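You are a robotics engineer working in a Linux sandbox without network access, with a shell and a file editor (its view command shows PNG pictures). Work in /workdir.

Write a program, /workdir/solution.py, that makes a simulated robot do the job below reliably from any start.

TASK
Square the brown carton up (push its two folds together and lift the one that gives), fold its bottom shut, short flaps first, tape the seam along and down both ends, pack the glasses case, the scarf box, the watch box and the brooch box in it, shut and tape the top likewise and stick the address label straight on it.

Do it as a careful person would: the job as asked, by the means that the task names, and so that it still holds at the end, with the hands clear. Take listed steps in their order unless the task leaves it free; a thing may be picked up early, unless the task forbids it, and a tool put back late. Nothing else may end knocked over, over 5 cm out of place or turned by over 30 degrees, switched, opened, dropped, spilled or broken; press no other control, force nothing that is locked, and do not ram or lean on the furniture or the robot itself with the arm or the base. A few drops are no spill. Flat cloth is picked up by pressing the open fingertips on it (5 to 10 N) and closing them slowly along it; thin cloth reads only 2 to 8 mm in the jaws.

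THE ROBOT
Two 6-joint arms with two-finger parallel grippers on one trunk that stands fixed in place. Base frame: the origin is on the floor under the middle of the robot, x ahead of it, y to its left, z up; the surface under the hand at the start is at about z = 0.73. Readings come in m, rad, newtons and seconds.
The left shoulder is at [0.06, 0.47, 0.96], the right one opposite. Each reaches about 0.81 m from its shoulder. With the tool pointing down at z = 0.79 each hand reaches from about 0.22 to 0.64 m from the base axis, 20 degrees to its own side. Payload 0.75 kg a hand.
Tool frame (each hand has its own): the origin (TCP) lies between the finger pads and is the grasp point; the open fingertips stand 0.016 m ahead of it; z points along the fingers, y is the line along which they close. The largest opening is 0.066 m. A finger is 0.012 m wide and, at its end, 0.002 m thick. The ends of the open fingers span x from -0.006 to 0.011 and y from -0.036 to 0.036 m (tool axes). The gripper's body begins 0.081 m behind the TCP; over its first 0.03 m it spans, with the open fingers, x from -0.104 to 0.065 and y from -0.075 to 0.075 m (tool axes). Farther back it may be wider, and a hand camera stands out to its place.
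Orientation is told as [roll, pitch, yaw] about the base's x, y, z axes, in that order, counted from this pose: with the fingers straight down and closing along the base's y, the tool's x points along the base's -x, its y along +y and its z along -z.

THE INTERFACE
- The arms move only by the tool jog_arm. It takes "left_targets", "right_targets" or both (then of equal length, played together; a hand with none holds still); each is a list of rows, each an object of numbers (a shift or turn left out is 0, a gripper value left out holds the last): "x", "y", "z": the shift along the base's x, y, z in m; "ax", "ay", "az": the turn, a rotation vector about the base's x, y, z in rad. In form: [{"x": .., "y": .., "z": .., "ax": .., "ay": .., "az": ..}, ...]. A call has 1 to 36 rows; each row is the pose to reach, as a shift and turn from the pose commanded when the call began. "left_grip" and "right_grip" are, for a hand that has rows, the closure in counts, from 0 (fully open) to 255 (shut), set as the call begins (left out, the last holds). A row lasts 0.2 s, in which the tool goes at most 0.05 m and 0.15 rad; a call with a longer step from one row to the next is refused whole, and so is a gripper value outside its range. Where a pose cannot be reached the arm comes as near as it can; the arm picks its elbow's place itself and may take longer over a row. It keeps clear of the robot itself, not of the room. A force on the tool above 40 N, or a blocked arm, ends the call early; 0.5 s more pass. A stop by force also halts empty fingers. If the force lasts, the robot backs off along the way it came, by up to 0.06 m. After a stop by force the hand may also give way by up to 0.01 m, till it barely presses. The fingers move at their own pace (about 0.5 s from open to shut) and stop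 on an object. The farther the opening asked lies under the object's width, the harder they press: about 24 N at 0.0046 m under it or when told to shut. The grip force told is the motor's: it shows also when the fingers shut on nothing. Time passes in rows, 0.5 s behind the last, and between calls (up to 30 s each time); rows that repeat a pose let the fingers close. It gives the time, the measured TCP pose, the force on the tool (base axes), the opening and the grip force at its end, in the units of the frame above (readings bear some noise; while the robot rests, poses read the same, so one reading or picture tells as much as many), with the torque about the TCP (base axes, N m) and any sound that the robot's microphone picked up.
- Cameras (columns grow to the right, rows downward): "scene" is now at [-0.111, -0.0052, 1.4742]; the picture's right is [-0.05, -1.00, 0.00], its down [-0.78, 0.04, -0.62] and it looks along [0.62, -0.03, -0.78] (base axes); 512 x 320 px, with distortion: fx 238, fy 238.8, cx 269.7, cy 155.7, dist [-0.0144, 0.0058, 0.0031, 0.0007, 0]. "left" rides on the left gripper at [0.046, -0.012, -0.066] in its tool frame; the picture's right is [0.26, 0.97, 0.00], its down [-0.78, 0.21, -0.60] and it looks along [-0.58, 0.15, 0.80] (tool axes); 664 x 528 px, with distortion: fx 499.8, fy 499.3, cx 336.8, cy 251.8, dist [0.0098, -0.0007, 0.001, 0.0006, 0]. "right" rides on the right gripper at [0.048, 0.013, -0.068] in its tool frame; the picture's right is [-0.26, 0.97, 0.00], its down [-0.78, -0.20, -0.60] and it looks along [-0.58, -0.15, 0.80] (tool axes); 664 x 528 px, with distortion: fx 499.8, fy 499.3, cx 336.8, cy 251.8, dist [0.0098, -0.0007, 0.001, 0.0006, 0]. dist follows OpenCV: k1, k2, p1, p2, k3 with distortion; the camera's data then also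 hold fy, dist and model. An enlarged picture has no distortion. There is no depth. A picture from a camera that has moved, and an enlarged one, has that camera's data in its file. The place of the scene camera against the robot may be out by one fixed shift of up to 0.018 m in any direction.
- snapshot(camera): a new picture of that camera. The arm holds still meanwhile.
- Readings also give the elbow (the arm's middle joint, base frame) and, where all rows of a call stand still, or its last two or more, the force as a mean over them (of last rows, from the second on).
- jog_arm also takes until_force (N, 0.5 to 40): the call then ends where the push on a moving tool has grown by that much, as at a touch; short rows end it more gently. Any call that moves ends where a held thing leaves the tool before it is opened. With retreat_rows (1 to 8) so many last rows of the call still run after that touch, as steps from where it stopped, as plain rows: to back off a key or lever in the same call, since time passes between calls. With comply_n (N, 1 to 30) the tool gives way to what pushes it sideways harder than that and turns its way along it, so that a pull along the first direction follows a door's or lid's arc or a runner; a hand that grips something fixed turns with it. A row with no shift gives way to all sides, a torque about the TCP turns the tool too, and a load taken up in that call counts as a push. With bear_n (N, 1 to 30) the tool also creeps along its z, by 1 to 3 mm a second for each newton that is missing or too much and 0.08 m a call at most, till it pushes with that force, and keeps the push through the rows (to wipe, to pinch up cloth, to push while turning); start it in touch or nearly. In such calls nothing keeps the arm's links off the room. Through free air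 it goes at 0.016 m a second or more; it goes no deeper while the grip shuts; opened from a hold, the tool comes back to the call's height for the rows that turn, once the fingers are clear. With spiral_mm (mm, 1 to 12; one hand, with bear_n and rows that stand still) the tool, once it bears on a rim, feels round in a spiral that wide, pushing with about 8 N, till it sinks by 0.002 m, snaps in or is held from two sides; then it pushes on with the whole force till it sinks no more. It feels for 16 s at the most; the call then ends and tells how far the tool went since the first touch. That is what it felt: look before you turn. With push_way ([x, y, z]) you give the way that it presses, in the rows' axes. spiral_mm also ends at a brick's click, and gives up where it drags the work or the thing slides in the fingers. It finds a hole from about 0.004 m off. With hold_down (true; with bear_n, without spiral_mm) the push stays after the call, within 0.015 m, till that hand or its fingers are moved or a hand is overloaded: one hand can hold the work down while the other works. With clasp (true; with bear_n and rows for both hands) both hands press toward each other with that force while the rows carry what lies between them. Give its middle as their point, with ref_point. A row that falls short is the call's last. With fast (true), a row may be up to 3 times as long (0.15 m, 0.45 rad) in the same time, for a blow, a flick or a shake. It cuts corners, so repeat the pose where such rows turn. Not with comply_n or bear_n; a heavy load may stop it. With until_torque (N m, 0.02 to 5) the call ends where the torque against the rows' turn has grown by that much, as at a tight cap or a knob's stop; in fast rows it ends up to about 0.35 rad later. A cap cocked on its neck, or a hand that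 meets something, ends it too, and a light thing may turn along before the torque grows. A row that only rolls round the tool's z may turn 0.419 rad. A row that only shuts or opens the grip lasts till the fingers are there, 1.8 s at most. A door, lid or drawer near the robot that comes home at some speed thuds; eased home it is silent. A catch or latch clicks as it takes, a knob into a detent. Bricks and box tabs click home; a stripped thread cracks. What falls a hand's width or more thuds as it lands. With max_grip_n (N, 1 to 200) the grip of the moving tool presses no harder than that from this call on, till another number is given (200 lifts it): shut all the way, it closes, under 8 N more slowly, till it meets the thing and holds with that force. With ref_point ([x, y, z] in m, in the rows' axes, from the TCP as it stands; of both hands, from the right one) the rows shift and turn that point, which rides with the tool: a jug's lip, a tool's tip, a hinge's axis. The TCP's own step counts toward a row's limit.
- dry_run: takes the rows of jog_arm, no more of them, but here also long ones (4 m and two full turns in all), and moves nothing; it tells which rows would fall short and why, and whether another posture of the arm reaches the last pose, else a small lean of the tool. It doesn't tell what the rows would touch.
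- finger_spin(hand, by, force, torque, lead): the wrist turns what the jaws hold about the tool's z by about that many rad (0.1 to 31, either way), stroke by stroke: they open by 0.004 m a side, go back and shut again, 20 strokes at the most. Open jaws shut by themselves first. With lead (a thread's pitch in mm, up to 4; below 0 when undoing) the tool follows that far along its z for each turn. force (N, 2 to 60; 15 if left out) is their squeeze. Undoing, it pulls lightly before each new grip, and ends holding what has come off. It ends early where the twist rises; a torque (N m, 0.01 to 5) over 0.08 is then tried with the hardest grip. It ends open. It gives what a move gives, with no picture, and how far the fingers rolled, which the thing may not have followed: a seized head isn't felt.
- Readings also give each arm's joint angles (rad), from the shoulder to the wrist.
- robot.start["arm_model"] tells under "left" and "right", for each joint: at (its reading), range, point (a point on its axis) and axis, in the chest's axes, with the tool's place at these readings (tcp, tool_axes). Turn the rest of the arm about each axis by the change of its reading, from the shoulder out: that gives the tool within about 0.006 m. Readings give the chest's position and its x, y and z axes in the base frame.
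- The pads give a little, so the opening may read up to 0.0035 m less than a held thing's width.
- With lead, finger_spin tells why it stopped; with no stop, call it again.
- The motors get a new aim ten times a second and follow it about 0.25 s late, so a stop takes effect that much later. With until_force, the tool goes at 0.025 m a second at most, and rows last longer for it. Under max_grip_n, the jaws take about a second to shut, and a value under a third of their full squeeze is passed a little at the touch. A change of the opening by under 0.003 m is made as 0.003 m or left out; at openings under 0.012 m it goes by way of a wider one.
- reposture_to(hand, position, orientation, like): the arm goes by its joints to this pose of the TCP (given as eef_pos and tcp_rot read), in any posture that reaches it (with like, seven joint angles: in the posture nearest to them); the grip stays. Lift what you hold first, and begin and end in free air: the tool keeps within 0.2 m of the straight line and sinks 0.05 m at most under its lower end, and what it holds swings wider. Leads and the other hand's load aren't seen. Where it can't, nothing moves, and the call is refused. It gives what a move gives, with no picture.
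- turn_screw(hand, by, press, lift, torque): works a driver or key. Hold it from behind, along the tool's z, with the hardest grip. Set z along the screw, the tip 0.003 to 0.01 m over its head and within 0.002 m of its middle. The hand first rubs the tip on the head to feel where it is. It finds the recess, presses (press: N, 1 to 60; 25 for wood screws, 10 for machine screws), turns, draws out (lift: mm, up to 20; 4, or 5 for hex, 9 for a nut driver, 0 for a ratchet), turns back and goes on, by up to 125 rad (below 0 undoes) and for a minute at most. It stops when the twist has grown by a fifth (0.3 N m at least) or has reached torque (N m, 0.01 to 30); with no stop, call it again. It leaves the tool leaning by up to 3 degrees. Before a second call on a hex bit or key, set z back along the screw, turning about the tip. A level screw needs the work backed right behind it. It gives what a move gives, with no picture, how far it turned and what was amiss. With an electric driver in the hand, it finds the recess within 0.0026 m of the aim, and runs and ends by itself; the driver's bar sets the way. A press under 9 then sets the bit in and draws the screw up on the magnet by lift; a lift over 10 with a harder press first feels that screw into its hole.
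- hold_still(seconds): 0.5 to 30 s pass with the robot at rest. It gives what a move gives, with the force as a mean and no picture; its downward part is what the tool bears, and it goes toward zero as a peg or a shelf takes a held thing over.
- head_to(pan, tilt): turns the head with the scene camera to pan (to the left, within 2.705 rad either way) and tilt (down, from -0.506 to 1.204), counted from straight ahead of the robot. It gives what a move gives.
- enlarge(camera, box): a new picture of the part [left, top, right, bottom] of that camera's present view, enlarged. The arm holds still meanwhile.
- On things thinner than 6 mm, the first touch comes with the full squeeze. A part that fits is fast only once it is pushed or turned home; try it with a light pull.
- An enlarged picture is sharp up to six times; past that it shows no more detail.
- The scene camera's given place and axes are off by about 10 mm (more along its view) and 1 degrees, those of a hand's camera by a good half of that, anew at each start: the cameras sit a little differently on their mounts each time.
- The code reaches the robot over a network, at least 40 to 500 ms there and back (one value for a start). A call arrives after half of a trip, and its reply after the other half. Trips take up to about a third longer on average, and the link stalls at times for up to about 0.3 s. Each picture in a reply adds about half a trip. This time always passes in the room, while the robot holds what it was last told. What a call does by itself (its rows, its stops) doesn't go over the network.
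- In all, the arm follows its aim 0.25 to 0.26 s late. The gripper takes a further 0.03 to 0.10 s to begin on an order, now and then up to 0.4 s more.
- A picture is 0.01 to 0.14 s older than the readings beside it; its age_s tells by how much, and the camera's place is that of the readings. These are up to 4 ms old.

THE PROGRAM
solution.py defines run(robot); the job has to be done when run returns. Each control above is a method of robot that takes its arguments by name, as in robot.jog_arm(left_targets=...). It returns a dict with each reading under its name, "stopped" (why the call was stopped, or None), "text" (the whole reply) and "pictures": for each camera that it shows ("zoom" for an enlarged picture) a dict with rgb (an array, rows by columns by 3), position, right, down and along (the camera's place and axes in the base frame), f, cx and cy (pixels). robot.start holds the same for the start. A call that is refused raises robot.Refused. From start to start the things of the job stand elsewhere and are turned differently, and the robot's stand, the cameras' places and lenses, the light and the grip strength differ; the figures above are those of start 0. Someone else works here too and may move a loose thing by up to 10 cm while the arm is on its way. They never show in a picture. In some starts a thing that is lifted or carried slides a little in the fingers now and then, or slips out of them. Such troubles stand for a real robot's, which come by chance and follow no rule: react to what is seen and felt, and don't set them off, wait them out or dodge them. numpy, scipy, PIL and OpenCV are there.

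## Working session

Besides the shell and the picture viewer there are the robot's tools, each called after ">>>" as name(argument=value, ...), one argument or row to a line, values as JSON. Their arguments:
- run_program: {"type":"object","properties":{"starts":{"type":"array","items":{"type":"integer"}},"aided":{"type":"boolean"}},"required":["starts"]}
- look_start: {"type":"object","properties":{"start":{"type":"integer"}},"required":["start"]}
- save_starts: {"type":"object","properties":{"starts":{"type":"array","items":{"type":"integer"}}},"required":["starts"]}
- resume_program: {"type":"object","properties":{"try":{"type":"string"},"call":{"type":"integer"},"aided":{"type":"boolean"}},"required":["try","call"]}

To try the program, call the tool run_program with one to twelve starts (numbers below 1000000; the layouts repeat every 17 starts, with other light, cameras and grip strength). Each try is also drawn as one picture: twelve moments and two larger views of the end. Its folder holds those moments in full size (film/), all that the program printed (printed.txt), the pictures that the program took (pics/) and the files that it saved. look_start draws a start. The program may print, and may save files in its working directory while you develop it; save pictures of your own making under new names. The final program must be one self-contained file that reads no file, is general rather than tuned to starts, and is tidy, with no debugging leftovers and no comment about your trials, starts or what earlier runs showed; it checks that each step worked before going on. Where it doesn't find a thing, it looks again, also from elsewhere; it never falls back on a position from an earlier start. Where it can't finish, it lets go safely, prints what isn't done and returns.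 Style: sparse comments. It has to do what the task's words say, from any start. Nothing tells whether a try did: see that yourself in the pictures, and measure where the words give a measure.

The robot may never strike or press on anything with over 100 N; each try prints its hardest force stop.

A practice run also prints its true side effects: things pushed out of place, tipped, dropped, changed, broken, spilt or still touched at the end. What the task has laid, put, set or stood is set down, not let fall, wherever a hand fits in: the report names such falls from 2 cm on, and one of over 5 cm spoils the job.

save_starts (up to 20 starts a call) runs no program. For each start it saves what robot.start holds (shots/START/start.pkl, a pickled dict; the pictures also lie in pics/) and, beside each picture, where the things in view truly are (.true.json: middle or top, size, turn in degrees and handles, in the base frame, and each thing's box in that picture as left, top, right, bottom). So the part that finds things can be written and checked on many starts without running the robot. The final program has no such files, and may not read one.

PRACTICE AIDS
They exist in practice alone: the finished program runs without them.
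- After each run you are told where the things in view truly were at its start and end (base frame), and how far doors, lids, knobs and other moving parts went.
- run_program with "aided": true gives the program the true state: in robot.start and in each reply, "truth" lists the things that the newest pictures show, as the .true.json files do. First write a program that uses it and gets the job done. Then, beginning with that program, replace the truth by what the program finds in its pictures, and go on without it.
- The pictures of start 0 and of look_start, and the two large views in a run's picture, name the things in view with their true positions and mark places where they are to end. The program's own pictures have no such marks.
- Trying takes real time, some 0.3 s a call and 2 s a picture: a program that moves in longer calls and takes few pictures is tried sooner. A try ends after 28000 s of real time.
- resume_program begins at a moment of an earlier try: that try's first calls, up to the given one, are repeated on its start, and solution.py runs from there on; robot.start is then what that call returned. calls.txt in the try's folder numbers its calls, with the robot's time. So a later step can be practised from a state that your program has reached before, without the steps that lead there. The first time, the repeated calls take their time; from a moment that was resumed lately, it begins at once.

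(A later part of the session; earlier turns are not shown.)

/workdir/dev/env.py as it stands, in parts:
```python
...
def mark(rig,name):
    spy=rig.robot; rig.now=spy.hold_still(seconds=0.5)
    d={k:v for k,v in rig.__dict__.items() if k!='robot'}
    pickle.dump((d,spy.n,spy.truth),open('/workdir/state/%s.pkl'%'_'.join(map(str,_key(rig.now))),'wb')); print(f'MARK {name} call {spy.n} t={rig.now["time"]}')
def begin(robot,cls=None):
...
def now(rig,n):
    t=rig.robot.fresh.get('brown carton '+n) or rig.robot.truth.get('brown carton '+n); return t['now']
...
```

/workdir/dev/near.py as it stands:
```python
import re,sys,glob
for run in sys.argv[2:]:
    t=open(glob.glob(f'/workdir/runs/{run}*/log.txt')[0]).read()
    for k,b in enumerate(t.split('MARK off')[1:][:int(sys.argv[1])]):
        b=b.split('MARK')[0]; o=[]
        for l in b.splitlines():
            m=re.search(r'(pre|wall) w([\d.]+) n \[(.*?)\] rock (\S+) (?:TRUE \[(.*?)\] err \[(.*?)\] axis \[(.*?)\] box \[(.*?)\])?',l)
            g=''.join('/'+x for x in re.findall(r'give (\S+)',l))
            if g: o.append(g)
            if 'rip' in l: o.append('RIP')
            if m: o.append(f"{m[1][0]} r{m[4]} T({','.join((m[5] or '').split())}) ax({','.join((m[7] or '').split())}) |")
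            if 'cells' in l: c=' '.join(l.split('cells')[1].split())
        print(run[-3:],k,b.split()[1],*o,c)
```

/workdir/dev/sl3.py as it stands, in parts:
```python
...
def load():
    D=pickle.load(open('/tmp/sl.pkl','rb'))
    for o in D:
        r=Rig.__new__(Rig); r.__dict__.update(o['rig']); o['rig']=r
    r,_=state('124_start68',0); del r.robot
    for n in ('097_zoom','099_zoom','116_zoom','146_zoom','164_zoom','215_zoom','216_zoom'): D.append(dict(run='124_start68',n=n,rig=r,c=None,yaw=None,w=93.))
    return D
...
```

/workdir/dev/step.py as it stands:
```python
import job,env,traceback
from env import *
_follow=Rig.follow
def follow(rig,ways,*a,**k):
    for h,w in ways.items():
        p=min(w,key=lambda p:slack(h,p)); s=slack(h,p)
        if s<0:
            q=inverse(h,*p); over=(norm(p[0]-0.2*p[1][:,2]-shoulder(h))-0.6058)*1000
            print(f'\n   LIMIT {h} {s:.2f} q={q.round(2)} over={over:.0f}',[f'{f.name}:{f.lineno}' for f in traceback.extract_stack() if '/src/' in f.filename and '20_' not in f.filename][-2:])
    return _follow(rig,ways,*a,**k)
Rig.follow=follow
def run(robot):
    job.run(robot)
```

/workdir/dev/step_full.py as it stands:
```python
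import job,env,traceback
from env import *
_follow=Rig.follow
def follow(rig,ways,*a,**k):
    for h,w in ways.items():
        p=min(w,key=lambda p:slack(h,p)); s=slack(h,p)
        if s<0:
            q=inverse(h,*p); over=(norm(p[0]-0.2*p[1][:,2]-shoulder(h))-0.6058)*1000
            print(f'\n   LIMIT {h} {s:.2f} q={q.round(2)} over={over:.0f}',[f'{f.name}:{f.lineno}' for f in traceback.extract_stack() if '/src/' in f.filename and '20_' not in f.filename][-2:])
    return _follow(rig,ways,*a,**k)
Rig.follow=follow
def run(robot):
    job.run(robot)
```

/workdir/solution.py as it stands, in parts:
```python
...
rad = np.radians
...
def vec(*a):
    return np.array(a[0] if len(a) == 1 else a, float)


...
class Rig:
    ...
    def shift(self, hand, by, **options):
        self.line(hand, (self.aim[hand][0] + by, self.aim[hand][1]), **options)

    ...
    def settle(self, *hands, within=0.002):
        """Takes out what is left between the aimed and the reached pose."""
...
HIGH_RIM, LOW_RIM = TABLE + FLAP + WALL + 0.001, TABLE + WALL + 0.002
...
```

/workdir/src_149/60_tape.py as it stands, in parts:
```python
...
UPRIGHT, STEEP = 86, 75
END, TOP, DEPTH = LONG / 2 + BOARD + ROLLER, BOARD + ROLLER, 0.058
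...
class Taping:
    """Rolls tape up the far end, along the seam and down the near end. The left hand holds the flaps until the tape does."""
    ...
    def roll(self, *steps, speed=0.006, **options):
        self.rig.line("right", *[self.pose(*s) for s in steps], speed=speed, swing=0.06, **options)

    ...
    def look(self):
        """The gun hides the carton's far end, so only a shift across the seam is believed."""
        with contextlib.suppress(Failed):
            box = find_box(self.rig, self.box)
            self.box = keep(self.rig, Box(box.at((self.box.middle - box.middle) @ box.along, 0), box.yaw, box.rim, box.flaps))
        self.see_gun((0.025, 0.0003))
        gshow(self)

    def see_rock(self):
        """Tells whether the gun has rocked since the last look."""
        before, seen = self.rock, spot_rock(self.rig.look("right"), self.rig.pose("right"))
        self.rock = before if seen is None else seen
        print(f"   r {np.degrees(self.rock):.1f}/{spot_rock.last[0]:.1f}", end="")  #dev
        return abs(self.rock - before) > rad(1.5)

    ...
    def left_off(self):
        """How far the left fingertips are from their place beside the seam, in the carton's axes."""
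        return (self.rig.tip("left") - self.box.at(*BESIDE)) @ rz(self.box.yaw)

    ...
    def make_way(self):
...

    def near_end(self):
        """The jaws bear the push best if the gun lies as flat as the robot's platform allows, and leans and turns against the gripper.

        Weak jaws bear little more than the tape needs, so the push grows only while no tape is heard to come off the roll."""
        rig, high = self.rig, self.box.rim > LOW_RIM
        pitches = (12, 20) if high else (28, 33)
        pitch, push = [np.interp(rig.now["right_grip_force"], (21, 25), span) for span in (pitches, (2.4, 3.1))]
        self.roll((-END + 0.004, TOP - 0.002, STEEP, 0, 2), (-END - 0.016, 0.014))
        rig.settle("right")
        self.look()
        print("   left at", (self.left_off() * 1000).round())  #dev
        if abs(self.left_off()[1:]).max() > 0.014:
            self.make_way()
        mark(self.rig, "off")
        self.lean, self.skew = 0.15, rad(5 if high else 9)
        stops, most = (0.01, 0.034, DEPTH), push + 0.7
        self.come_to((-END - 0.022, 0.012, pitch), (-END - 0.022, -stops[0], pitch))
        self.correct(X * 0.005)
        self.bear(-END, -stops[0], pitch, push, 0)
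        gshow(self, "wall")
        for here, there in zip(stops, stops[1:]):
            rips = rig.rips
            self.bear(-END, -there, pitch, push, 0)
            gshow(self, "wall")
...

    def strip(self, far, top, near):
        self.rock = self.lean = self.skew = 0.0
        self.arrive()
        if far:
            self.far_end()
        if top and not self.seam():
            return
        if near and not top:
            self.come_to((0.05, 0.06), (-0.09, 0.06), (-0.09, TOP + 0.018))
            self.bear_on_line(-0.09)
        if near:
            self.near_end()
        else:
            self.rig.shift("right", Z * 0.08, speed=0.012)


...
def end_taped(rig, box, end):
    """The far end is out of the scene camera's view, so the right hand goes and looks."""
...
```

View /workdir/v/b.png

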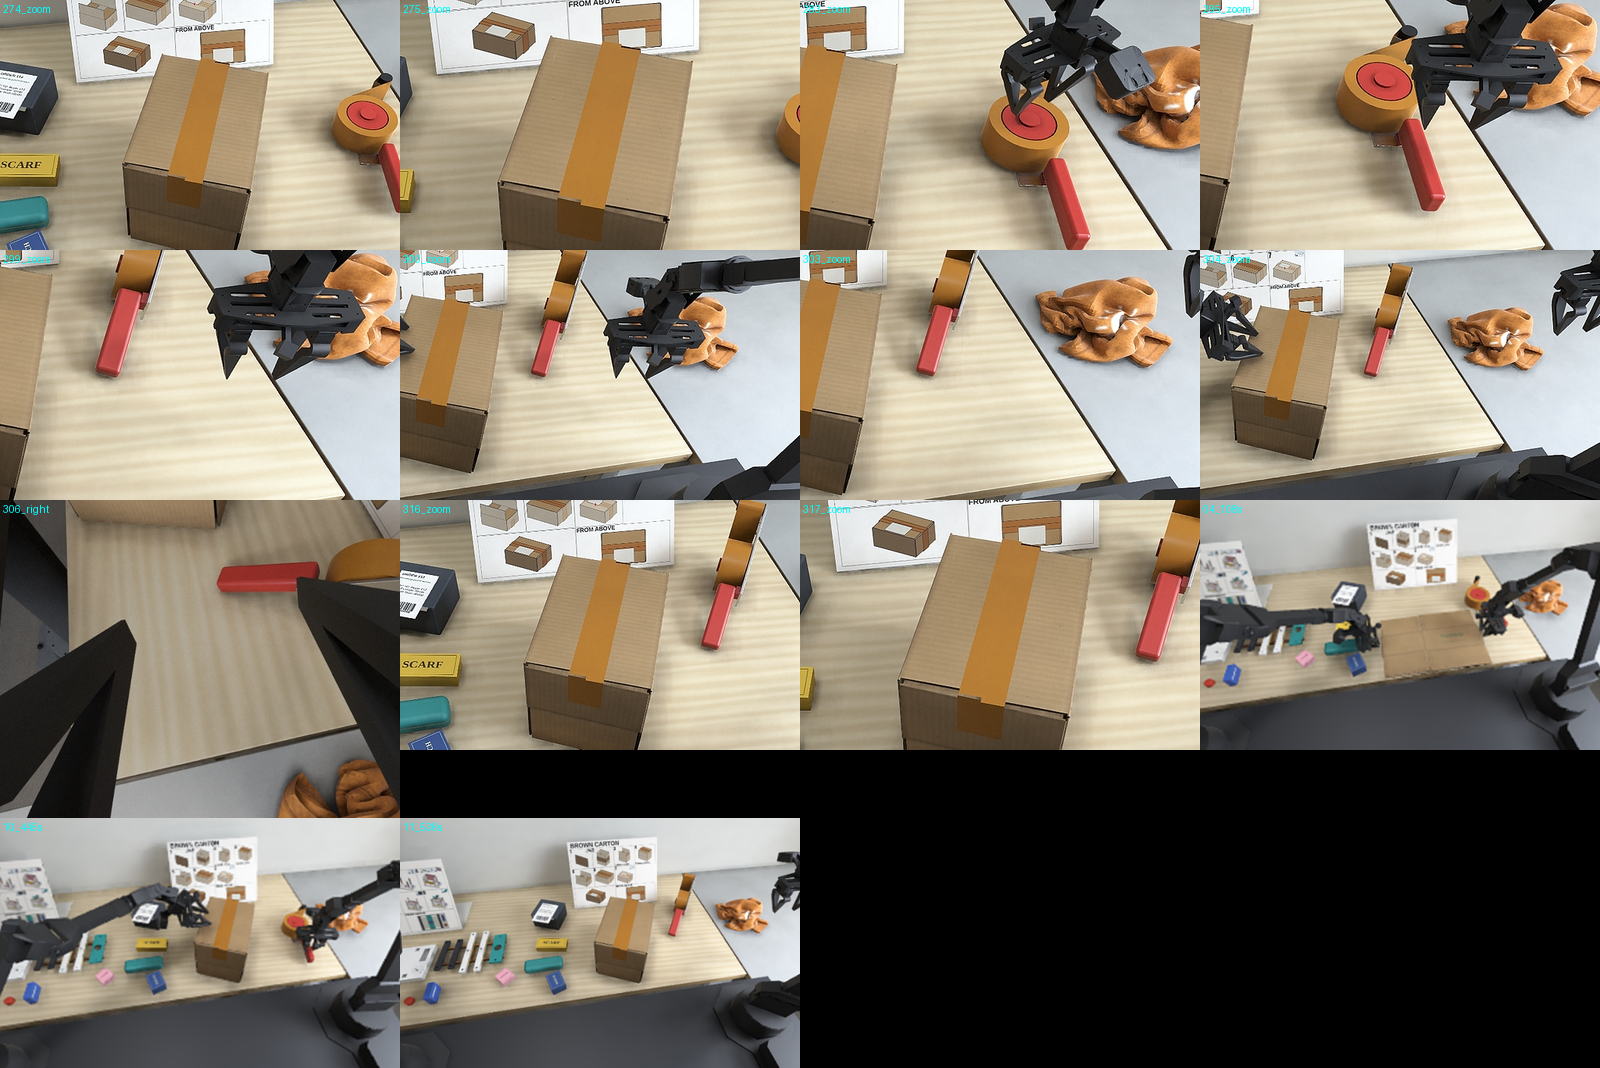

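View /workdir/v/a.png

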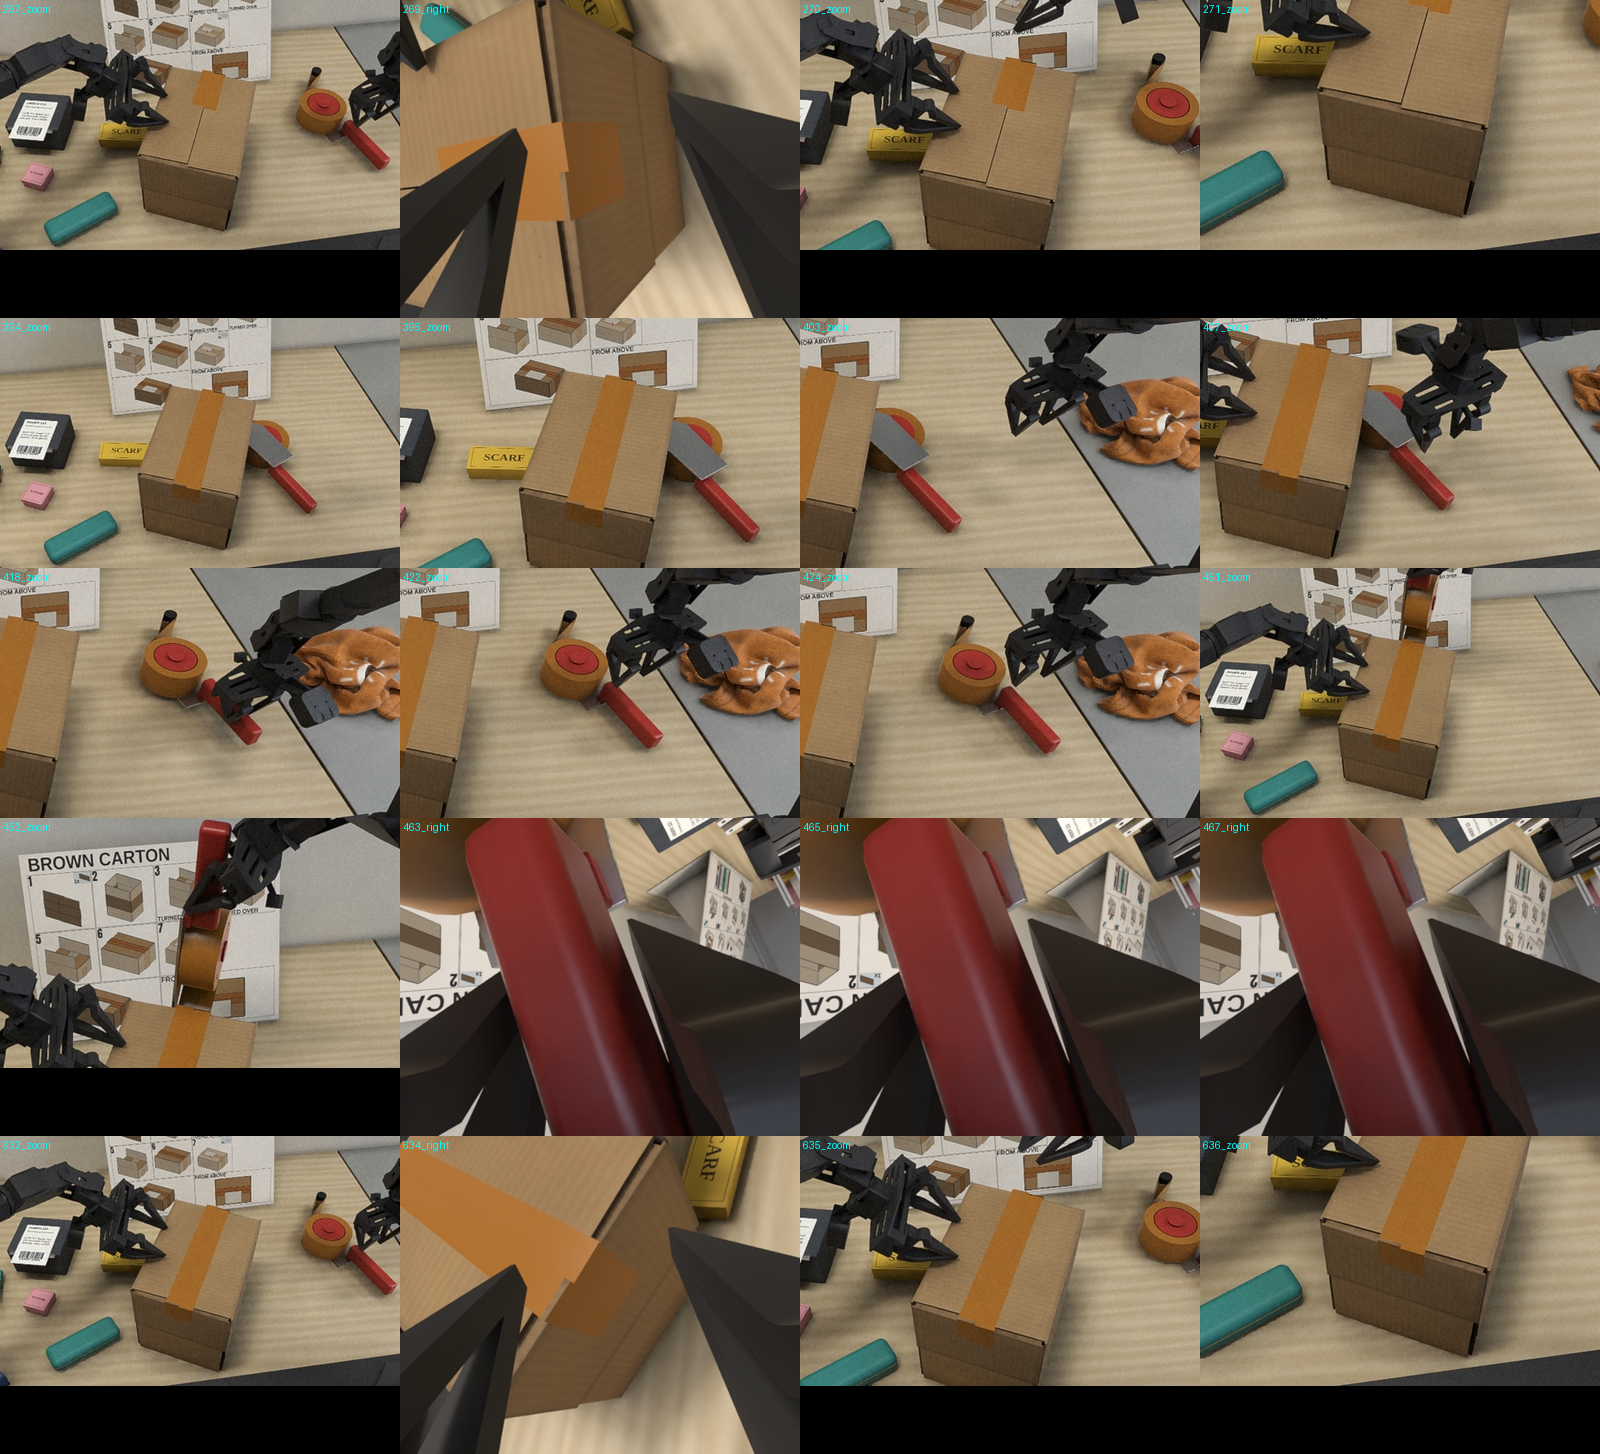

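```bash
cd /workdir; python - <<'E'
import re
s=open('src/60_tape.py').read()
old=s[s.index('    def near_end(self):'):s.index('    def strip(self')]
new='''    def leave_top(self):
        self.roll((-END + 0.004, TOP - 0.002, STEEP, 0, 2), (-END - 0.016, 0.014))
        self.rig.settle("right")
        self.look()
        print("   left at", (self.left_off() * 1000).round())  #dev
        if abs(self.left_off()[1:]).max() > 0.014:
            self.make_way()
        mark(self.rig, "off")

    def near_end(self):
        """The jaws bear the push best if the gun lies as flat as the robot's platform allows, and leans and turns against the gripper.

        Weak jaws bear little more than the tape needs, so the push grows only while no tape is heard to come off the roll."""
        rig, high = self.rig, self.box.rim > LOW_RIM
        pitches = (12, 20) if high else (28, 33)
        pitch, push = [np.interp(rig.now["right_grip_force"], (21, 25), span) for span in (pitches, (2.4, 3.1))]
        self.lean, self.skew = 0.15, rad(5 if high else 9)
        V = getattr(rig, "variant", {}); self.lean, self.skew, pitch, push = V.get("lean", self.lean), rad(V.get("skew", np.degrees(self.skew))), V.get("pitch", pitch), V.get("push", push); print("   near", V, rig.now["right_grip_force"], pitch, push)  #dev
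'''+old[old.index('        stops, most ='):]
s=s.replace(old,new).replace('''        if near:
            self.near_end()''','''        if near:
            self.leave_top()
            self.near_end()''')
open('src/60_tape.py','w').write(s)
E
cp dev/stub.py solution.py
cat > dev/step_near.py <<'E'
import json,env
from env import *
import step_full
def run(robot):
    q=json.load(open('/workdir/dev/queue.json')); v=q.pop(0); json.dump(q,open('/workdir/dev/queue.json','w'))
    rig=begin(robot); rig.verbose=0; rig.showfit=0; rig.variant=v
    t=Taping(rig,False); t.aside=0.002; t.force=v.get('force',1); t.see_rock()
    try: t.near_end()
    except Failed as e: print('FAILED',e); return
    rig.shift('right',vec(0,-0.1,0.05),speed=0.02)
    end_taped(rig,t.box,-1)
E
cp dev/step_near.py dev/step.py
echo '[{"lean":0.27,"skew":5},{"lean":0.27,"skew":12},{"lean":0.15,"skew":14}]' > dev/queue.json
```

```text
(no output)
```

>>> resume_program(
  try="148_start132",
  call=367,
  aided=true,
)

```text
start 132: the program ran to its end; ended at 638 s after 51 calls; force stops 0; side effects: carton back bottom is still touched; tape gun is still touched; picture: runs/150_start132/film.png
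truly, at the start (base frame, m): brown carton middle [0.479, -0.192, 0.732], turned -76.0 degrees; glasses case middle [0.482, 0.044, 0.748], turned -85.0 degrees; brown carton inside top [0.436, -0.203, 0.818], turned -76.0 degrees; scarf box middle [0.558, 0.075, 0.745], turned -90.0 degrees; watch box middle [0.37, 0.037, 0.75], turned 113.0 degrees; brooch box middle [0.414, 0.269, 0.744], turned 5.0 degrees; address label middle [0.659, 0.137, 0.805], turned -87.0 degrees; brown carton front bottom flap middle [0.388, -0.215, 0.732], turned to 0.0 degrees (shut 90.0, open 0.0); brown carton left bottom flap middle [0.383, -0.18, 0.739], turned to 0.0 degrees (shut 90.0, open 0.0); brown carton back bottom flap middle [0.43, -0.379, 0.742], turned to 0.0 degrees (shut 90.0, open 0.0); brown carton left wall middle [0.47, -0.158, 0.739], turned to 2.0 degrees (shut 90.0, open 0.0); brown carton back wall middle [0.521, -0.356, 0.742], turned to 178.0 degrees (shut 90.0, open 0.0); brown carton left top flap middle [0.557, -0.135, 0.739], turned to 0.0 degrees (shut 90.0, open 0.0); brown carton front top flap middle [0.57, -0.169, 0.732], turned to 0.0 degrees (shut 90.0, open 0.0); brown carton back top flap middle [0.612, -0.333, 0.742], turned to 0.0 degrees (shut 90.0, open 0.0); phone bridge middle [0.567, 0.295, 0.747], turned -90.0 degrees
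truly, at the end (base frame, m): brown carton middle [0.391, -0.244, 0.866], turned -23.0 degrees; glasses case middle [0.453, 0.092, 0.748], turned -85.0 degrees; scarf box middle [0.558, 0.075, 0.745], turned -90.0 degrees; watch box middle [0.37, 0.037, 0.75], turned 113.0 degrees; brooch box middle [0.414, 0.269, 0.744], turned 5.0 degrees; address label middle [0.659, 0.137, 0.805], turned -87.0 degrees; brown carton back bottom flap middle [0.449, -0.127, 0.917], turned to 90.3 degrees (shut 90.0, open 0.0); brown carton back wall middle [0.466, -0.087, 0.866], turned to 92.2 degrees (shut 90.0, open 0.0); red tape gun middle [0.22, -0.168, 1.118], turned -42.0 degrees; brown carton left bottom flap middle [0.355, -0.136, 0.913], turned to 90.2 degrees (shut 90.0, open 0.0); brown carton front bottom flap middle [0.408, -0.204, 0.917], turned to 90.2 degrees (shut 90.0, open 0.0); brown carton left wall middle [0.317, -0.117, 0.866], turned to 87.8 degrees (shut 90.0, open 0.0); brown carton back top flap middle [0.466, -0.087, 0.773], turned to -0.1 degrees (shut 90.0, open 0.0); brown carton left top flap middle [0.317, -0.118, 0.777], turned to 1.4 degrees (shut 90.0, open 0.0); brown carton front top flap middle [0.392, -0.243, 0.773], turned to 1.6 degrees (shut 90.0, open 0.0); leaflet middle [0.781, -0.237, 0.863], turned -91.0 degrees
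truly, parts that move: brown carton front bottom flap turns from 90 (shut) to 0 (open) degrees: 0 at the start, -0.9 to 90.3 on the way, 90.2 at the end; brown carton left bottom flap turns from 90 (shut) to 0 (open) degrees: 0 at the start, 0 to 147.7 on the way, 90.2 at the end; brown carton back bottom flap turns from 90 (shut) to 0 (open) degrees: 0 at the start, 0 to 90.3 on the way, 90.3 at the end; brown carton left wall turns from 90 (shut) to 0 (open) degrees: 2 at the start, 2 to 135 on the way, 87.8 at the end; brown carton back wall turns from 90 (shut) to 0 (open) degrees: 178 at the start, 45 to 178 on the way, 92.2 at the end; brown carton left top flap turns from 90 (shut) to 0 (open) degrees: 0 at the start, 0 to 3.8 on the way, 1.4 at the end; brown carton front top flap turns from 90 (shut) to 0 (open) degrees: 0 at the start, 0 to 3 on the way, 1.6 at the end; brown carton back top flap turns from 90 (shut) to 0 (open) degrees: 0 at the start, -1.4 to 0.8 on the way, -0.1 at the end
```

>>> resume_program(
  try="148_start132",
  call=367,
  aided=true,
)

```text
start 132: the program ran to its end; ended at 620 s after 33 calls; force stops 0; side effects: carton back bottom is still touched; tape gun is still touched; picture: runs/151_start132/film.png
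truly, at the start (base frame, m): brown carton middle [0.479, -0.192, 0.732], turned -76.0 degrees; glasses case middle [0.482, 0.044, 0.748], turned -85.0 degrees; brown carton inside top [0.436, -0.203, 0.818], turned -76.0 degrees; scarf box middle [0.558, 0.075, 0.745], turned -90.0 degrees; watch box middle [0.37, 0.037, 0.75], turned 113.0 degrees; brooch box middle [0.414, 0.269, 0.744], turned 5.0 degrees; address label middle [0.659, 0.137, 0.805], turned -87.0 degrees; brown carton front bottom flap middle [0.388, -0.215, 0.732], turned to 0.0 degrees (shut 90.0, open 0.0); brown carton left bottom flap middle [0.383, -0.18, 0.739], turned to 0.0 degrees (shut 90.0, open 0.0); brown carton back bottom flap middle [0.43, -0.379, 0.742], turned to 0.0 degrees (shut 90.0, open 0.0); brown carton left wall middle [0.47, -0.158, 0.739], turned to 2.0 degrees (shut 90.0, open 0.0); brown carton back wall middle [0.521, -0.356, 0.742], turned to 178.0 degrees (shut 90.0, open 0.0); brown carton left top flap middle [0.557, -0.135, 0.739], turned to 0.0 degrees (shut 90.0, open 0.0); brown carton front top flap middle [0.57, -0.169, 0.732], turned to 0.0 degrees (shut 90.0, open 0.0); brown carton back top flap middle [0.612, -0.333, 0.742], turned to 0.0 degrees (shut 90.0, open 0.0); phone bridge middle [0.567, 0.295, 0.747], turned -90.0 degrees
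truly, at the end (base frame, m): glasses case middle [0.453, 0.092, 0.748], turned -85.0 degrees; brown carton inside top [0.426, -0.165, 0.911], turned -23.0 degrees; scarf box middle [0.558, 0.075, 0.745], turned -90.0 degrees; watch box middle [0.37, 0.037, 0.75], turned 113.0 degrees; brooch box middle [0.414, 0.269, 0.744], turned 5.0 degrees; address label middle [0.659, 0.137, 0.805], turned -87.0 degrees; brown carton back bottom flap middle [0.449, -0.127, 0.917], turned to 90.3 degrees (shut 90.0, open 0.0); brown carton back wall middle [0.466, -0.088, 0.866], turned to 92.2 degrees (shut 90.0, open 0.0); red tape gun middle [0.208, -0.157, 1.151], turned -23.0 degrees; brown carton left bottom flap middle [0.356, -0.137, 0.913], turned to 90.2 degrees (shut 90.0, open 0.0); brown carton front bottom flap middle [0.409, -0.205, 0.917], turned to 90.2 degrees (shut 90.0, open 0.0); brown carton left wall middle [0.317, -0.119, 0.866], turned to 87.8 degrees (shut 90.0, open 0.0); brown carton back top flap middle [0.466, -0.087, 0.773], turned to -0.2 degrees (shut 90.0, open 0.0); brown carton left top flap middle [0.317, -0.119, 0.777], turned to 0.0 degrees (shut 90.0, open 0.0); brown carton front top flap middle [0.393, -0.244, 0.773], turned to 1.6 degrees (shut 90.0, open 0.0); leaflet middle [0.781, -0.237, 0.863], turned -91.0 degrees
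truly, parts that move: brown carton front bottom flap turns from 90 (shut) to 0 (open) degrees: 0 at the start, 0 to 90.3 on the way, 90.2 at the end; brown carton left bottom flap turns from 90 (shut) to 0 (open) degrees: 0 at the start, 0 to 90.4 on the way, 90.2 at the end; brown carton back bottom flap turns from 90 (shut) to 0 (open) degrees: 0 at the start, 0 to 90.3 on the way, 90.3 at the end; brown carton left wall turns from 90 (shut) to 0 (open) degrees: 2 at the start, 2 to 87.8 on the way, 87.8 at the end; brown carton back wall turns from 90 (shut) to 0 (open) degrees: 178 at the start, 92.2 to 178 on the way, 92.2 at the end; brown carton left top flap turns from 90 (shut) to 0 (open) degrees: 0 at the start, 0 to 0 on the way, 0 at the end; brown carton front top flap turns from 90 (shut) to 0 (open) degrees: 0 at the start, 0 to 1.6 on the way, 1.6 at the end; brown carton back top flap turns from 90 (shut) to 0 (open) degrees: 0 at the start, -0.2 to 0 on the way, -0.2 at the end
```

>>> resume_program(
  try="148_start132",
  call=367,
  aided=true,
)

```text
start 132: the program ran to its end; ended at 619 s after 32 calls; force stops 0; side effects: carton back bottom is still touched; tape gun is still touched; picture: runs/152_start132/film.png
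truly, at the start (base frame, m): brown carton middle [0.479, -0.192, 0.732], turned -76.0 degrees; glasses case middle [0.482, 0.044, 0.748], turned -85.0 degrees; brown carton inside top [0.436, -0.203, 0.818], turned -76.0 degrees; scarf box middle [0.558, 0.075, 0.745], turned -90.0 degrees; watch box middle [0.37, 0.037, 0.75], turned 113.0 degrees; brooch box middle [0.414, 0.269, 0.744], turned 5.0 degrees; address label middle [0.659, 0.137, 0.805], turned -87.0 degrees; brown carton front bottom flap middle [0.388, -0.215, 0.732], turned to 0.0 degrees (shut 90.0, open 0.0); brown carton left bottom flap middle [0.383, -0.18, 0.739], turned to 0.0 degrees (shut 90.0, open 0.0); brown carton back bottom flap middle [0.43, -0.379, 0.742], turned to 0.0 degrees (shut 90.0, open 0.0); brown carton left wall middle [0.47, -0.158, 0.739], turned to 2.0 degrees (shut 90.0, open 0.0); brown carton back wall middle [0.521, -0.356, 0.742], turned to 178.0 degrees (shut 90.0, open 0.0); brown carton left top flap middle [0.557, -0.135, 0.739], turned to 0.0 degrees (shut 90.0, open 0.0); brown carton front top flap middle [0.57, -0.169, 0.732], turned to 0.0 degrees (shut 90.0, open 0.0); brown carton back top flap middle [0.612, -0.333, 0.742], turned to 0.0 degrees (shut 90.0, open 0.0); phone bridge middle [0.567, 0.295, 0.747], turned -90.0 degrees
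truly, at the end (base frame, m): brown carton middle [0.395, -0.246, 0.866], turned -22.0 degrees; glasses case middle [0.453, 0.092, 0.748], turned -85.0 degrees; brown carton inside top [0.428, -0.166, 0.911], turned -22.0 degrees; scarf box middle [0.558, 0.075, 0.745], turned -90.0 degrees; watch box middle [0.37, 0.037, 0.75], turned 113.0 degrees; brooch box middle [0.414, 0.269, 0.744], turned 5.0 degrees; address label middle [0.659, 0.137, 0.805], turned -87.0 degrees; brown carton back bottom flap middle [0.45, -0.128, 0.917], turned to 90.3 degrees (shut 90.0, open 0.0); brown carton back wall middle [0.467, -0.088, 0.866], turned to 92.2 degrees (shut 90.0, open 0.0); red tape gun middle [0.203, -0.181, 1.155], turned -24.0 degrees; brown carton left bottom flap middle [0.358, -0.138, 0.913], turned to 90.2 degrees (shut 90.0, open 0.0); brown carton front bottom flap middle [0.411, -0.206, 0.917], turned to 90.2 degrees (shut 90.0, open 0.0); brown carton left wall middle [0.318, -0.12, 0.866], turned to 87.8 degrees (shut 90.0, open 0.0); brown carton back top flap middle [0.467, -0.088, 0.773], turned to -0.2 degrees (shut 90.0, open 0.0); brown carton left top flap middle [0.318, -0.12, 0.777], turned to 0.0 degrees (shut 90.0, open 0.0); brown carton front top flap middle [0.395, -0.245, 0.773], turned to 1.4 degrees (shut 90.0, open 0.0)
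truly, parts that move: brown carton front bottom flap turns from 90 (shut) to 0 (open) degrees: 0 at the start, 0 to 90.3 on the way, 90.2 at the end; brown carton left bottom flap turns from 90 (shut) to 0 (open) degrees: 0 at the start, 0 to 90.4 on the way, 90.2 at the end; brown carton back bottom flap turns from 90 (shut) to 0 (open) degrees: 0 at the start, 0 to 90.3 on the way, 90.3 at the end; brown carton left wall turns from 90 (shut) to 0 (open) degrees: 2 at the start, 2 to 87.8 on the way, 87.8 at the end; brown carton back wall turns from 90 (shut) to 0 (open) degrees: 178 at the start, 92.2 to 178 on the way, 92.2 at the end; brown carton left top flap turns from 90 (shut) to 0 (open) degrees: 0 at the start, 0 to 0 on the way, 0 at the end; brown carton front top flap turns from 90 (shut) to 0 (open) degrees: 0 at the start, 0 to 1.6 on the way, 1.4 at the end; brown carton back top flap turns from 90 (shut) to 0 (open) degrees: 0 at the start, -0.2 to 0 on the way, -0.2 at the end
```

```bash
cd /workdir; for r in 150 151 152; do cat runs/${r}_start132/log.txt | cut -c1-260; done; python dev/near.py 2 148_start126 148_start130 148_start131 148_start133 148_start134 148_start135 148_start136 148_start137 148_start138 148_start139 148_start143 | cut -c1-330
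```

```text
resumed, mismatch 0.3
   r -0.1/3.3   near {'lean': 0.27, 'skew': 5} 19.9 12.0 2.4
   r -5.6/3.4   pre w22.1 n [-158    3  -11] rock -5.6 TRUE [-156    4  -19] err [8 2 1] axis [7 7] box [ 428 -166]
   r -6.2/3.4   give -1.1   wall w22.1 n [-136   -1  -12] rock -6.2 TRUE [-138    0  -20] err [9 1 1] axis [6 6] box [ 428 -166]
   r -6.1/3.4   give -0.3   wall w22.1 n [-136    0  -33] rock -6.1 TRUE [-138    1  -42] err [9 1 0] axis [6 6] box [ 428 -166]
   [381]>> heard: rip
   r -6.1/3.4   give -0.3   wall w22.4 n [-136   -0  -12] rock -6.1 TRUE [-137   -2  -21] err [10  1  0] axis [5 5] box [ 428 -166]
   r -6.1/1.9   give -2.4   r -6.1/2.0   give -0.1   wall w22.1 n [-136    2  -34] rock -6.1 TRUE [-137  -16  -45] err [18 -5 -0] axis [-2 -2] box [ 428 -166]
   r 5.3/2.5   give -5.0   r 5.3/1.4   give -5.0   r 5.3/1.4   give -5.0   r 5.3/1.4   give -4.1   r 5.3/1.3   give -0.5   wall w21.8 n [-136   -1  -61] rock 5.3 TRUE [-137  -31 -105] err [ 19  -8 -11] axis [-7 -1] box [ 428 -166]
   r 10.1/2.5   give -5.0   r 11.6/2.1   give -5.0   r 11.6/1.3   give -3.9   r 11.6/1.4   give -0.9   wall w22.1 n [-136   -1  -37] rock 11.6 TRUE [-137  -36  -99] err [ 19  -8 -17] axis [-8 -0] box [ 428 -166]
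   [413]>> heard: snap
   r 11.6/1.3   give -1.8   wall w22.1 n [-136    0  -60] rock 11.6 TRUE [-136  -35 -124] err [ 18  -8 -18] axis [-8  0] box [ 428 -166]
   cells [0.65 0.51 0.46]
resumed, mismatch 0.3
   r -0.2/3.3   near {'lean': 0.27, 'skew': 12} 19.9 12.0 2.4
   r -6.0/3.4   pre w22.1 n [-158    1  -11] rock -6.0 TRUE [-156   -0  -20] err [9 1 0] axis [13  7] box [ 428 -166]
   [375]>> heard: rip
   r -6.0/3.4   give 0.3   wall w22.1 n [-136   -1  -11] rock -6.0 TRUE [-139    0  -18] err [9 1 1] axis [13  6] box [ 428 -166]
   [378]>> heard: rip
   r -6.2/3.4   give -0.1   wall w22.1 n [-136   -1  -33] rock -6.2 TRUE [-139    0  -40] err [9 1 1] axis [13  6] box [ 428 -166]
   r -6.2/3.4   give -0.2   wall w22.1 n [-136   -1  -57] rock -6.2 TRUE [-140    0  -67] err [9 1 0] axis [13  6] box [ 428 -166]
   r -6.4/3.3   give -0.7   wall w22.4 n [-136   -2  -35] rock -6.4 TRUE [-140   -1  -44] err [10  1  1] axis [12  5] box [ 428 -166]
   r -6.1/3.4   give 0.3   wall w22.4 n [-136    1  -58] rock -6.1 TRUE [-139   -0  -69] err [11  1 -0] axis [12  4] box [ 428 -166]
   r -6.2/3.4   give -1.4   wall w22.4 n [-136   -2  -35] rock -6.2 TRUE [-139   -3  -45] err [11  1  0] axis [11  4] box [ 429 -166]
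   r -6.0/3.4   give -0.4   wall w22.4 n [-136   -3  -57] rock -6.0 TRUE [-140   -1  -68] err [12  1 -0] axis [11  3] box [ 429 -167]
   [398]>> heard: snap
   cells [0.67 0.52 0.53]
resumed, mismatch 0.3
   r -0.2/3.3   near {'lean': 0.15, 'skew': 14} 19.9 12.0 2.4
   r -5.5/3.4   pre w22.1 n [-158    2  -10] rock -5.5 TRUE [-157    1  -21] err [ 9  1 -0] axis [14  0] box [ 428 -166]
   [374]>> heard: rip
   r -5.8/3.4   give 0.0   wall w22.1 n [-136   -1  -11] rock -5.8 TRUE [-141   -2  -22] err [ 9  1 -0] axis [14 -0] box [ 428 -166]
   [377]>> heard: rip
   r -5.6/3.4   give 0.5   wall w22.1 n [-136    1  -33] rock -5.6 TRUE [-140   -1  -43] err [ 9  1 -0] axis [14  0] box [ 428 -166]
   r -5.8/3.4   give -1.0   wall w22.4 n [-136   -1  -58] rock -5.8 TRUE [-140   -3  -69] err [11  0 -0] axis [13 -2] box [ 428 -166]
   r -5.8/2.0   give 0.6   wall w21.8 n [-136    0  -38] rock -5.8 TRUE [-138  -22  -47] err [19 -7  1] axis [ 5 -9] box [ 429 -166]
   r -5.8/2.0   give -1.8   wall w21.8 n [-136   -2  -57] rock -5.8 TRUE [-137  -22  -66] err [19 -7  1] axis [ 4 -9] box [ 429 -167]
   r -5.8/2.0   give -1.1   wall w21.8 n [-136   -2  -37] rock -5.8 TRUE [-138  -22  -49] err [19 -7 -0] axis [ 4 -9] box [ 430 -168]
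   r -5.8/2.0   give -0.8   wall w21.8 n [-136   -2  -59] rock -5.8 TRUE [-137  -22  -70] err [19 -7  0] axis [ 4 -9] box [ 430 -168]
   [397]>> heard: snap
   cells [0.67 0.58 0.5 ]
126 0 270 p r1.3 T(-154,-1,-10) ax(4,6) | /0.4 RIP /-0.1 w r-2.0 T(-136,-2,-8) ax(3,4) | RIP /-1.4 w r-1.8 T(-136,-5,-31) ax(2,3) | RIP /-1.1 w r-1.3 T(-136,-8,-55) ax(0,2) | [0.56 0.43 0.39]
126 1 721 p r2.7 T(-158,2,-12) ax(8,7) | /0.1 RIP /0.3 w r-1.8 T(-136,3,-9) ax(6,4) | RIP /-0.8 w r-1.8 T(-136,3,-32) ax(5,3) | RIP /-0.1 w r-1.8 T(-136,-0,-57) ax(5,4) | [0.32 0.26 0.24]
130 0 259 p r3.0 T(-156,-4,-8) ax(3,7) | /-1.0 RIP /0.0 w r-1.2 T(-136,-2,-9) ax(2,4) | RIP /0.3 w r-1.2 T(-136,-6,-33) ax(1,4) | RIP /0.3 w r-1.1 T(-137,-5,-57) ax(1,4) | [0.76 0.7 0.66]
130 1 682 p r3.3 T(-157,1,-13) ax(6,8) | /-2.5 RIP /-1.2 w r-1.3 T(-136,4,-11) ax(4,4) | RIP /0.4 w r-1.5 T(-136,4,-36) ax(4,4) | RIP /-0.9 w r-1.5 T(-136,0,-60) ax(2,4) | [0.81 0.69 0.46]
131 0 252 p r5.2 T(-154,-3,-12) ax(4,7) | /-1.2 RIP /-0.3 w r0.3 T(-135,-6,-11) ax(1,4) | RIP /-0.9 w r0.2 T(-137,-7,-37) ax(1,4) | /-0.1 w r0.4 T(-137,-7,-62) ax(1,4) | /0.1 w r0.4 T(-137,-9,-41) ax(-0,4) | /-2.5/-0.4 w r1.0 T(-136,-13,-66) ax(-1,3) | /0.3 w r0.9 T(-136,-12,-43) ax(-2,3) | /-0.6 w r1.0 T(-135,-13,-63) ax(-2,3) 
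131 1 689 p r4.2 T(-154,2,-7) ax(7,10) | /-3.8/-2.8 RIP /-0.1 w r-3.0 T(-134,-3,-11) ax(1,4) | RIP /-0.7 w r-2.9 T(-135,-3,-35) ax(0,3) | RIP /0.3 w r-3.2 T(-135,-5,-58) ax(1,4) | [0.32 0.26 0.22]
133 0 250 p r-1.1 T(-154,-1,-12) ax(5,5) | /-0.6 w r-1.5 T(-136,-3,-10) ax(4,5) | RIP /-0.6 w r-1.5 T(-137,-5,-35) ax(3,4) | /-2.3/-0.3 w r-1.1 T(-135,-12,-62) ax(-0,2) | RIP /-0.4 w r-1.0 T(-136,-14,-38) ax(-1,1) | /0.2 w r-1.0 T(-136,-14,-61) ax(-2,1) | [0.88 0.73 0.66]
133 1 683 p r-0.6 T(-156,7,-10) ax(8,5) | /-1.1/-1.4 w r-4.8 T(-135,8,-7) ax(5,2) | /-1.7 w r-4.9 T(-137,5,-33) ax(3,0) | RIP /-2.1/-0.9 w r-4.6 T(-136,-1,-11) ax(0,-1) | RIP /1.0 w r-4.5 T(-135,-0,-34) ax(0,-1) | RIP /-0.4 w r-4.6 T(-135,-1,-57) ax(-0,-1) | [0.26 0.22 0.2 ]
134 0 256 p r-0.9 T(-149,1,-12) ax(3,4) | RIP /2.7/-0.1 w r-0.9 T(-136,-3,-10) ax(2,3) | RIP /0.2 w r-1.1 T(-137,-3,-36) ax(2,3) | /-0.2 w r-0.9 T(-137,-3,-60) ax(2,3) | /-0.3 w r-1.0 T(-137,-4,-39) ax(2,3) | /-0.7 w r-0.9 T(-137,-5,-62) ax(1,2) | /-0.3 w r-0.7 T(-137,-5,-39) ax(1,3) | /-3.5/0.2 w r0.3 T(-135,-10,-66) ax(-2,1) |
134 1 677 p r3.1 T(-157,-2,-12) ax(7,8) | /-2.4 RIP /0.1 w r-1.0 T(-137,-0,-10) ax(4,4) | RIP /-0.9 w r-0.9 T(-136,-0,-32) ax(4,4) | RIP /-0.8 w r-0.9 T(-134,-3,-56) ax(4,4) | [0.69 0.57 0.41]
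135 0 250 p r1.3 T(-157,-0,-14) ax(4,5) | /-1.2 w r-0.0 T(-138,-2,-15) ax(3,4) | RIP /-0.4 w r-0.2 T(-137,-2,-36) ax(3,3) | RIP /-0.2 w r0.3 T(-137,-3,-59) ax(3,3) | [0.97 0.86 0.76]
135 1 659 p r1.6 T(-155,5,-15) ax(6,8) | /-3.5 RIP /0.7 w r-2.1 T(-136,0,-16) ax(1,3) | RIP /0.2 w r-2.1 T(-135,-1,-36) ax(-0,2) | RIP /0.2 w r-2.0 T(-136,1,-63) ax(0,2) | [0.67 0.57 0.28]
136 0 243 p r2.3 T(-149,-4,-16) ax(4,6) | /6.4 RIP /-0.3 w r-2.0 T(-137,-2,-13) ax(3,3) | RIP /-0.3 w r-1.7 T(-137,-4,-36) ax(3,3) | /-0.8 w r-1.5 T(-137,-5,-63) ax(3,3) | /-0.0 w r-1.7 T(-136,-4,-40) ax(3,3) | /-3.2/-1.4 w r-0.6 T(-136,-8,-68) ax(0,2) | /-0.3 w r-0.4 T(-137,-9,-45) ax(-0,1) | /-0.8 w r-0.2 T(-136,-9,-67) ax(-0,
136 1 691 p r0.3 T(-145,-5,-10) ax(6,7) | RIP /4.3 RIP /-0.4 w r-2.4 T(-137,-3,-9) ax(5,3) | RIP /-3.1 RIP /-0.4 w r-1.5 T(-135,-7,-37) ax(2,3) | RIP /-2.6 RIP /-0.2 w r-0.8 T(-136,-11,-64) ax(0,2) | [0.69 0.29 0.24]
137 0 273 p r0.3 T(-156,-4,-13) ax(4,6) | /-2.8/-0.7 w r-0.4 T(-137,-6,-11) ax(2,5) | RIP /-0.5 w r-0.2 T(-137,-6,-38) ax(2,4) | /0.1 w r-0.2 T(-137,-6,-61) ax(2,4) | /-1.3 w r-0.0 T(-136,-9,-38) ax(0,3) | /-1.7 w r0.1 T(-136,-11,-62) ax(-1,2) | /-0.7 w r0.3 T(-136,-12,-42) ax(-2,2) | /0.2 w r0.4 T(-138,-14,-64) ax(-2,2) | [0.88
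137 1 729 p r1.2 T(-157,5,-10) ax(7,6) | /-4.5 RIP /-1.2 w r-0.9 T(-136,3,-11) ax(4,3) | RIP /-5.0 RIP /0.1 w r0.1 T(-137,-5,-41) ax(-1,1) | RIP /-0.7 w r0.2 T(-135,-6,-63) ax(-1,1) | [0.33 0.23 0.22]
138 0 253 p r4.8 T(-151,-2,-11) ax(5,8) | RIP /-1.0/-0.1 w r-0.2 T(-136,-10,-14) ax(1,4) | RIP /-0.8 w r-0.3 T(-136,-11,-38) ax(1,4) | /0.0 w r-0.4 T(-135,-13,-62) ax(0,4) | /-0.0 w r-0.3 T(-137,-14,-42) ax(-0,4) | /-0.7 w r-0.3 T(-136,-14,-64) ax(-1,4) | /-0.6 w r-0.2 T(-136,-13,-40) ax(-1,4) | /-0.4 w r-0.2 T(-136,-13,-64) ax(
138 1 809 p r4.5 T(-157,1,-12) ax(6,8) | /-5.0 RIP /-1.2 w r-0.4 T(-135,-6,-13) ax(2,6) | RIP /-0.8 w r-0.5 T(-134,-7,-37) ax(1,6) | RIP /0.1 w r-0.4 T(-135,-5,-62) ax(1,5) | [0.38 0.35 0.28]
139 0 270 p r0.4 T(-153,3,-10) ax(4,5) | /-0.1/-1.0 w r-3.2 T(-136,-2,-11) ax(2,4) | RIP /-2.6/-0.0 w r-3.0 T(-137,-8,-39) ax(-1,3) | /0.0 w r-2.9 T(-136,-7,-64) ax(-0,3) | /-0.1 w r-2.9 T(-136,-7,-40) ax(-0,3) | /-0.1 w r-3.1 T(-136,-8,-64) ax(-1,3) | /-0.3 w r-3.1 T(-136,-7,-40) ax(-0,3) | /0.2 w r-3.1 T(-135,-6,-62) ax(-1,2) 
139 1 704 p r4.3 T(-156,2,-15) ax(7,8) | /-1.2/-0.5 w r-0.3 T(-136,1,-16) ax(3,4) | RIP /0.3 w r-0.6 T(-135,0,-41) ax(3,4) | RIP /-0.7 w r-0.5 T(-137,-2,-64) ax(2,4) | [0.71 0.66 0.53]
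143 0 271 p r3.1 T(-155,-4,-10) ax(5,7) | /0.3 RIP /-0.6 w r-0.9 T(-137,-6,-7) ax(3,3) | RIP /0.5 w r-1.2 T(-138,-7,-33) ax(3,3) | /-0.7 w r-0.9 T(-137,-7,-55) ax(2,3) | /-0.0 w r-1.5 T(-137,-5,-35) ax(3,3) | RIP /-2.4/-0.0 w r-0.5 T(-136,-9,-62) ax(1,2) | [0.58 0.43 0.38]
143 1 759 p r0.6 T(-144,-8,-19) ax(6,7) | /7.0 RIP /0.2 w r-4.9 T(-135,-10,-26) ax(2,2) | RIP /0.1 w r-5.3 T(-135,-10,-47) ax(2,2) | RIP /-0.5 w r-5.2 T(-135,-10,-73) ax(1,1) | [0.29 0.24 0.23]
```

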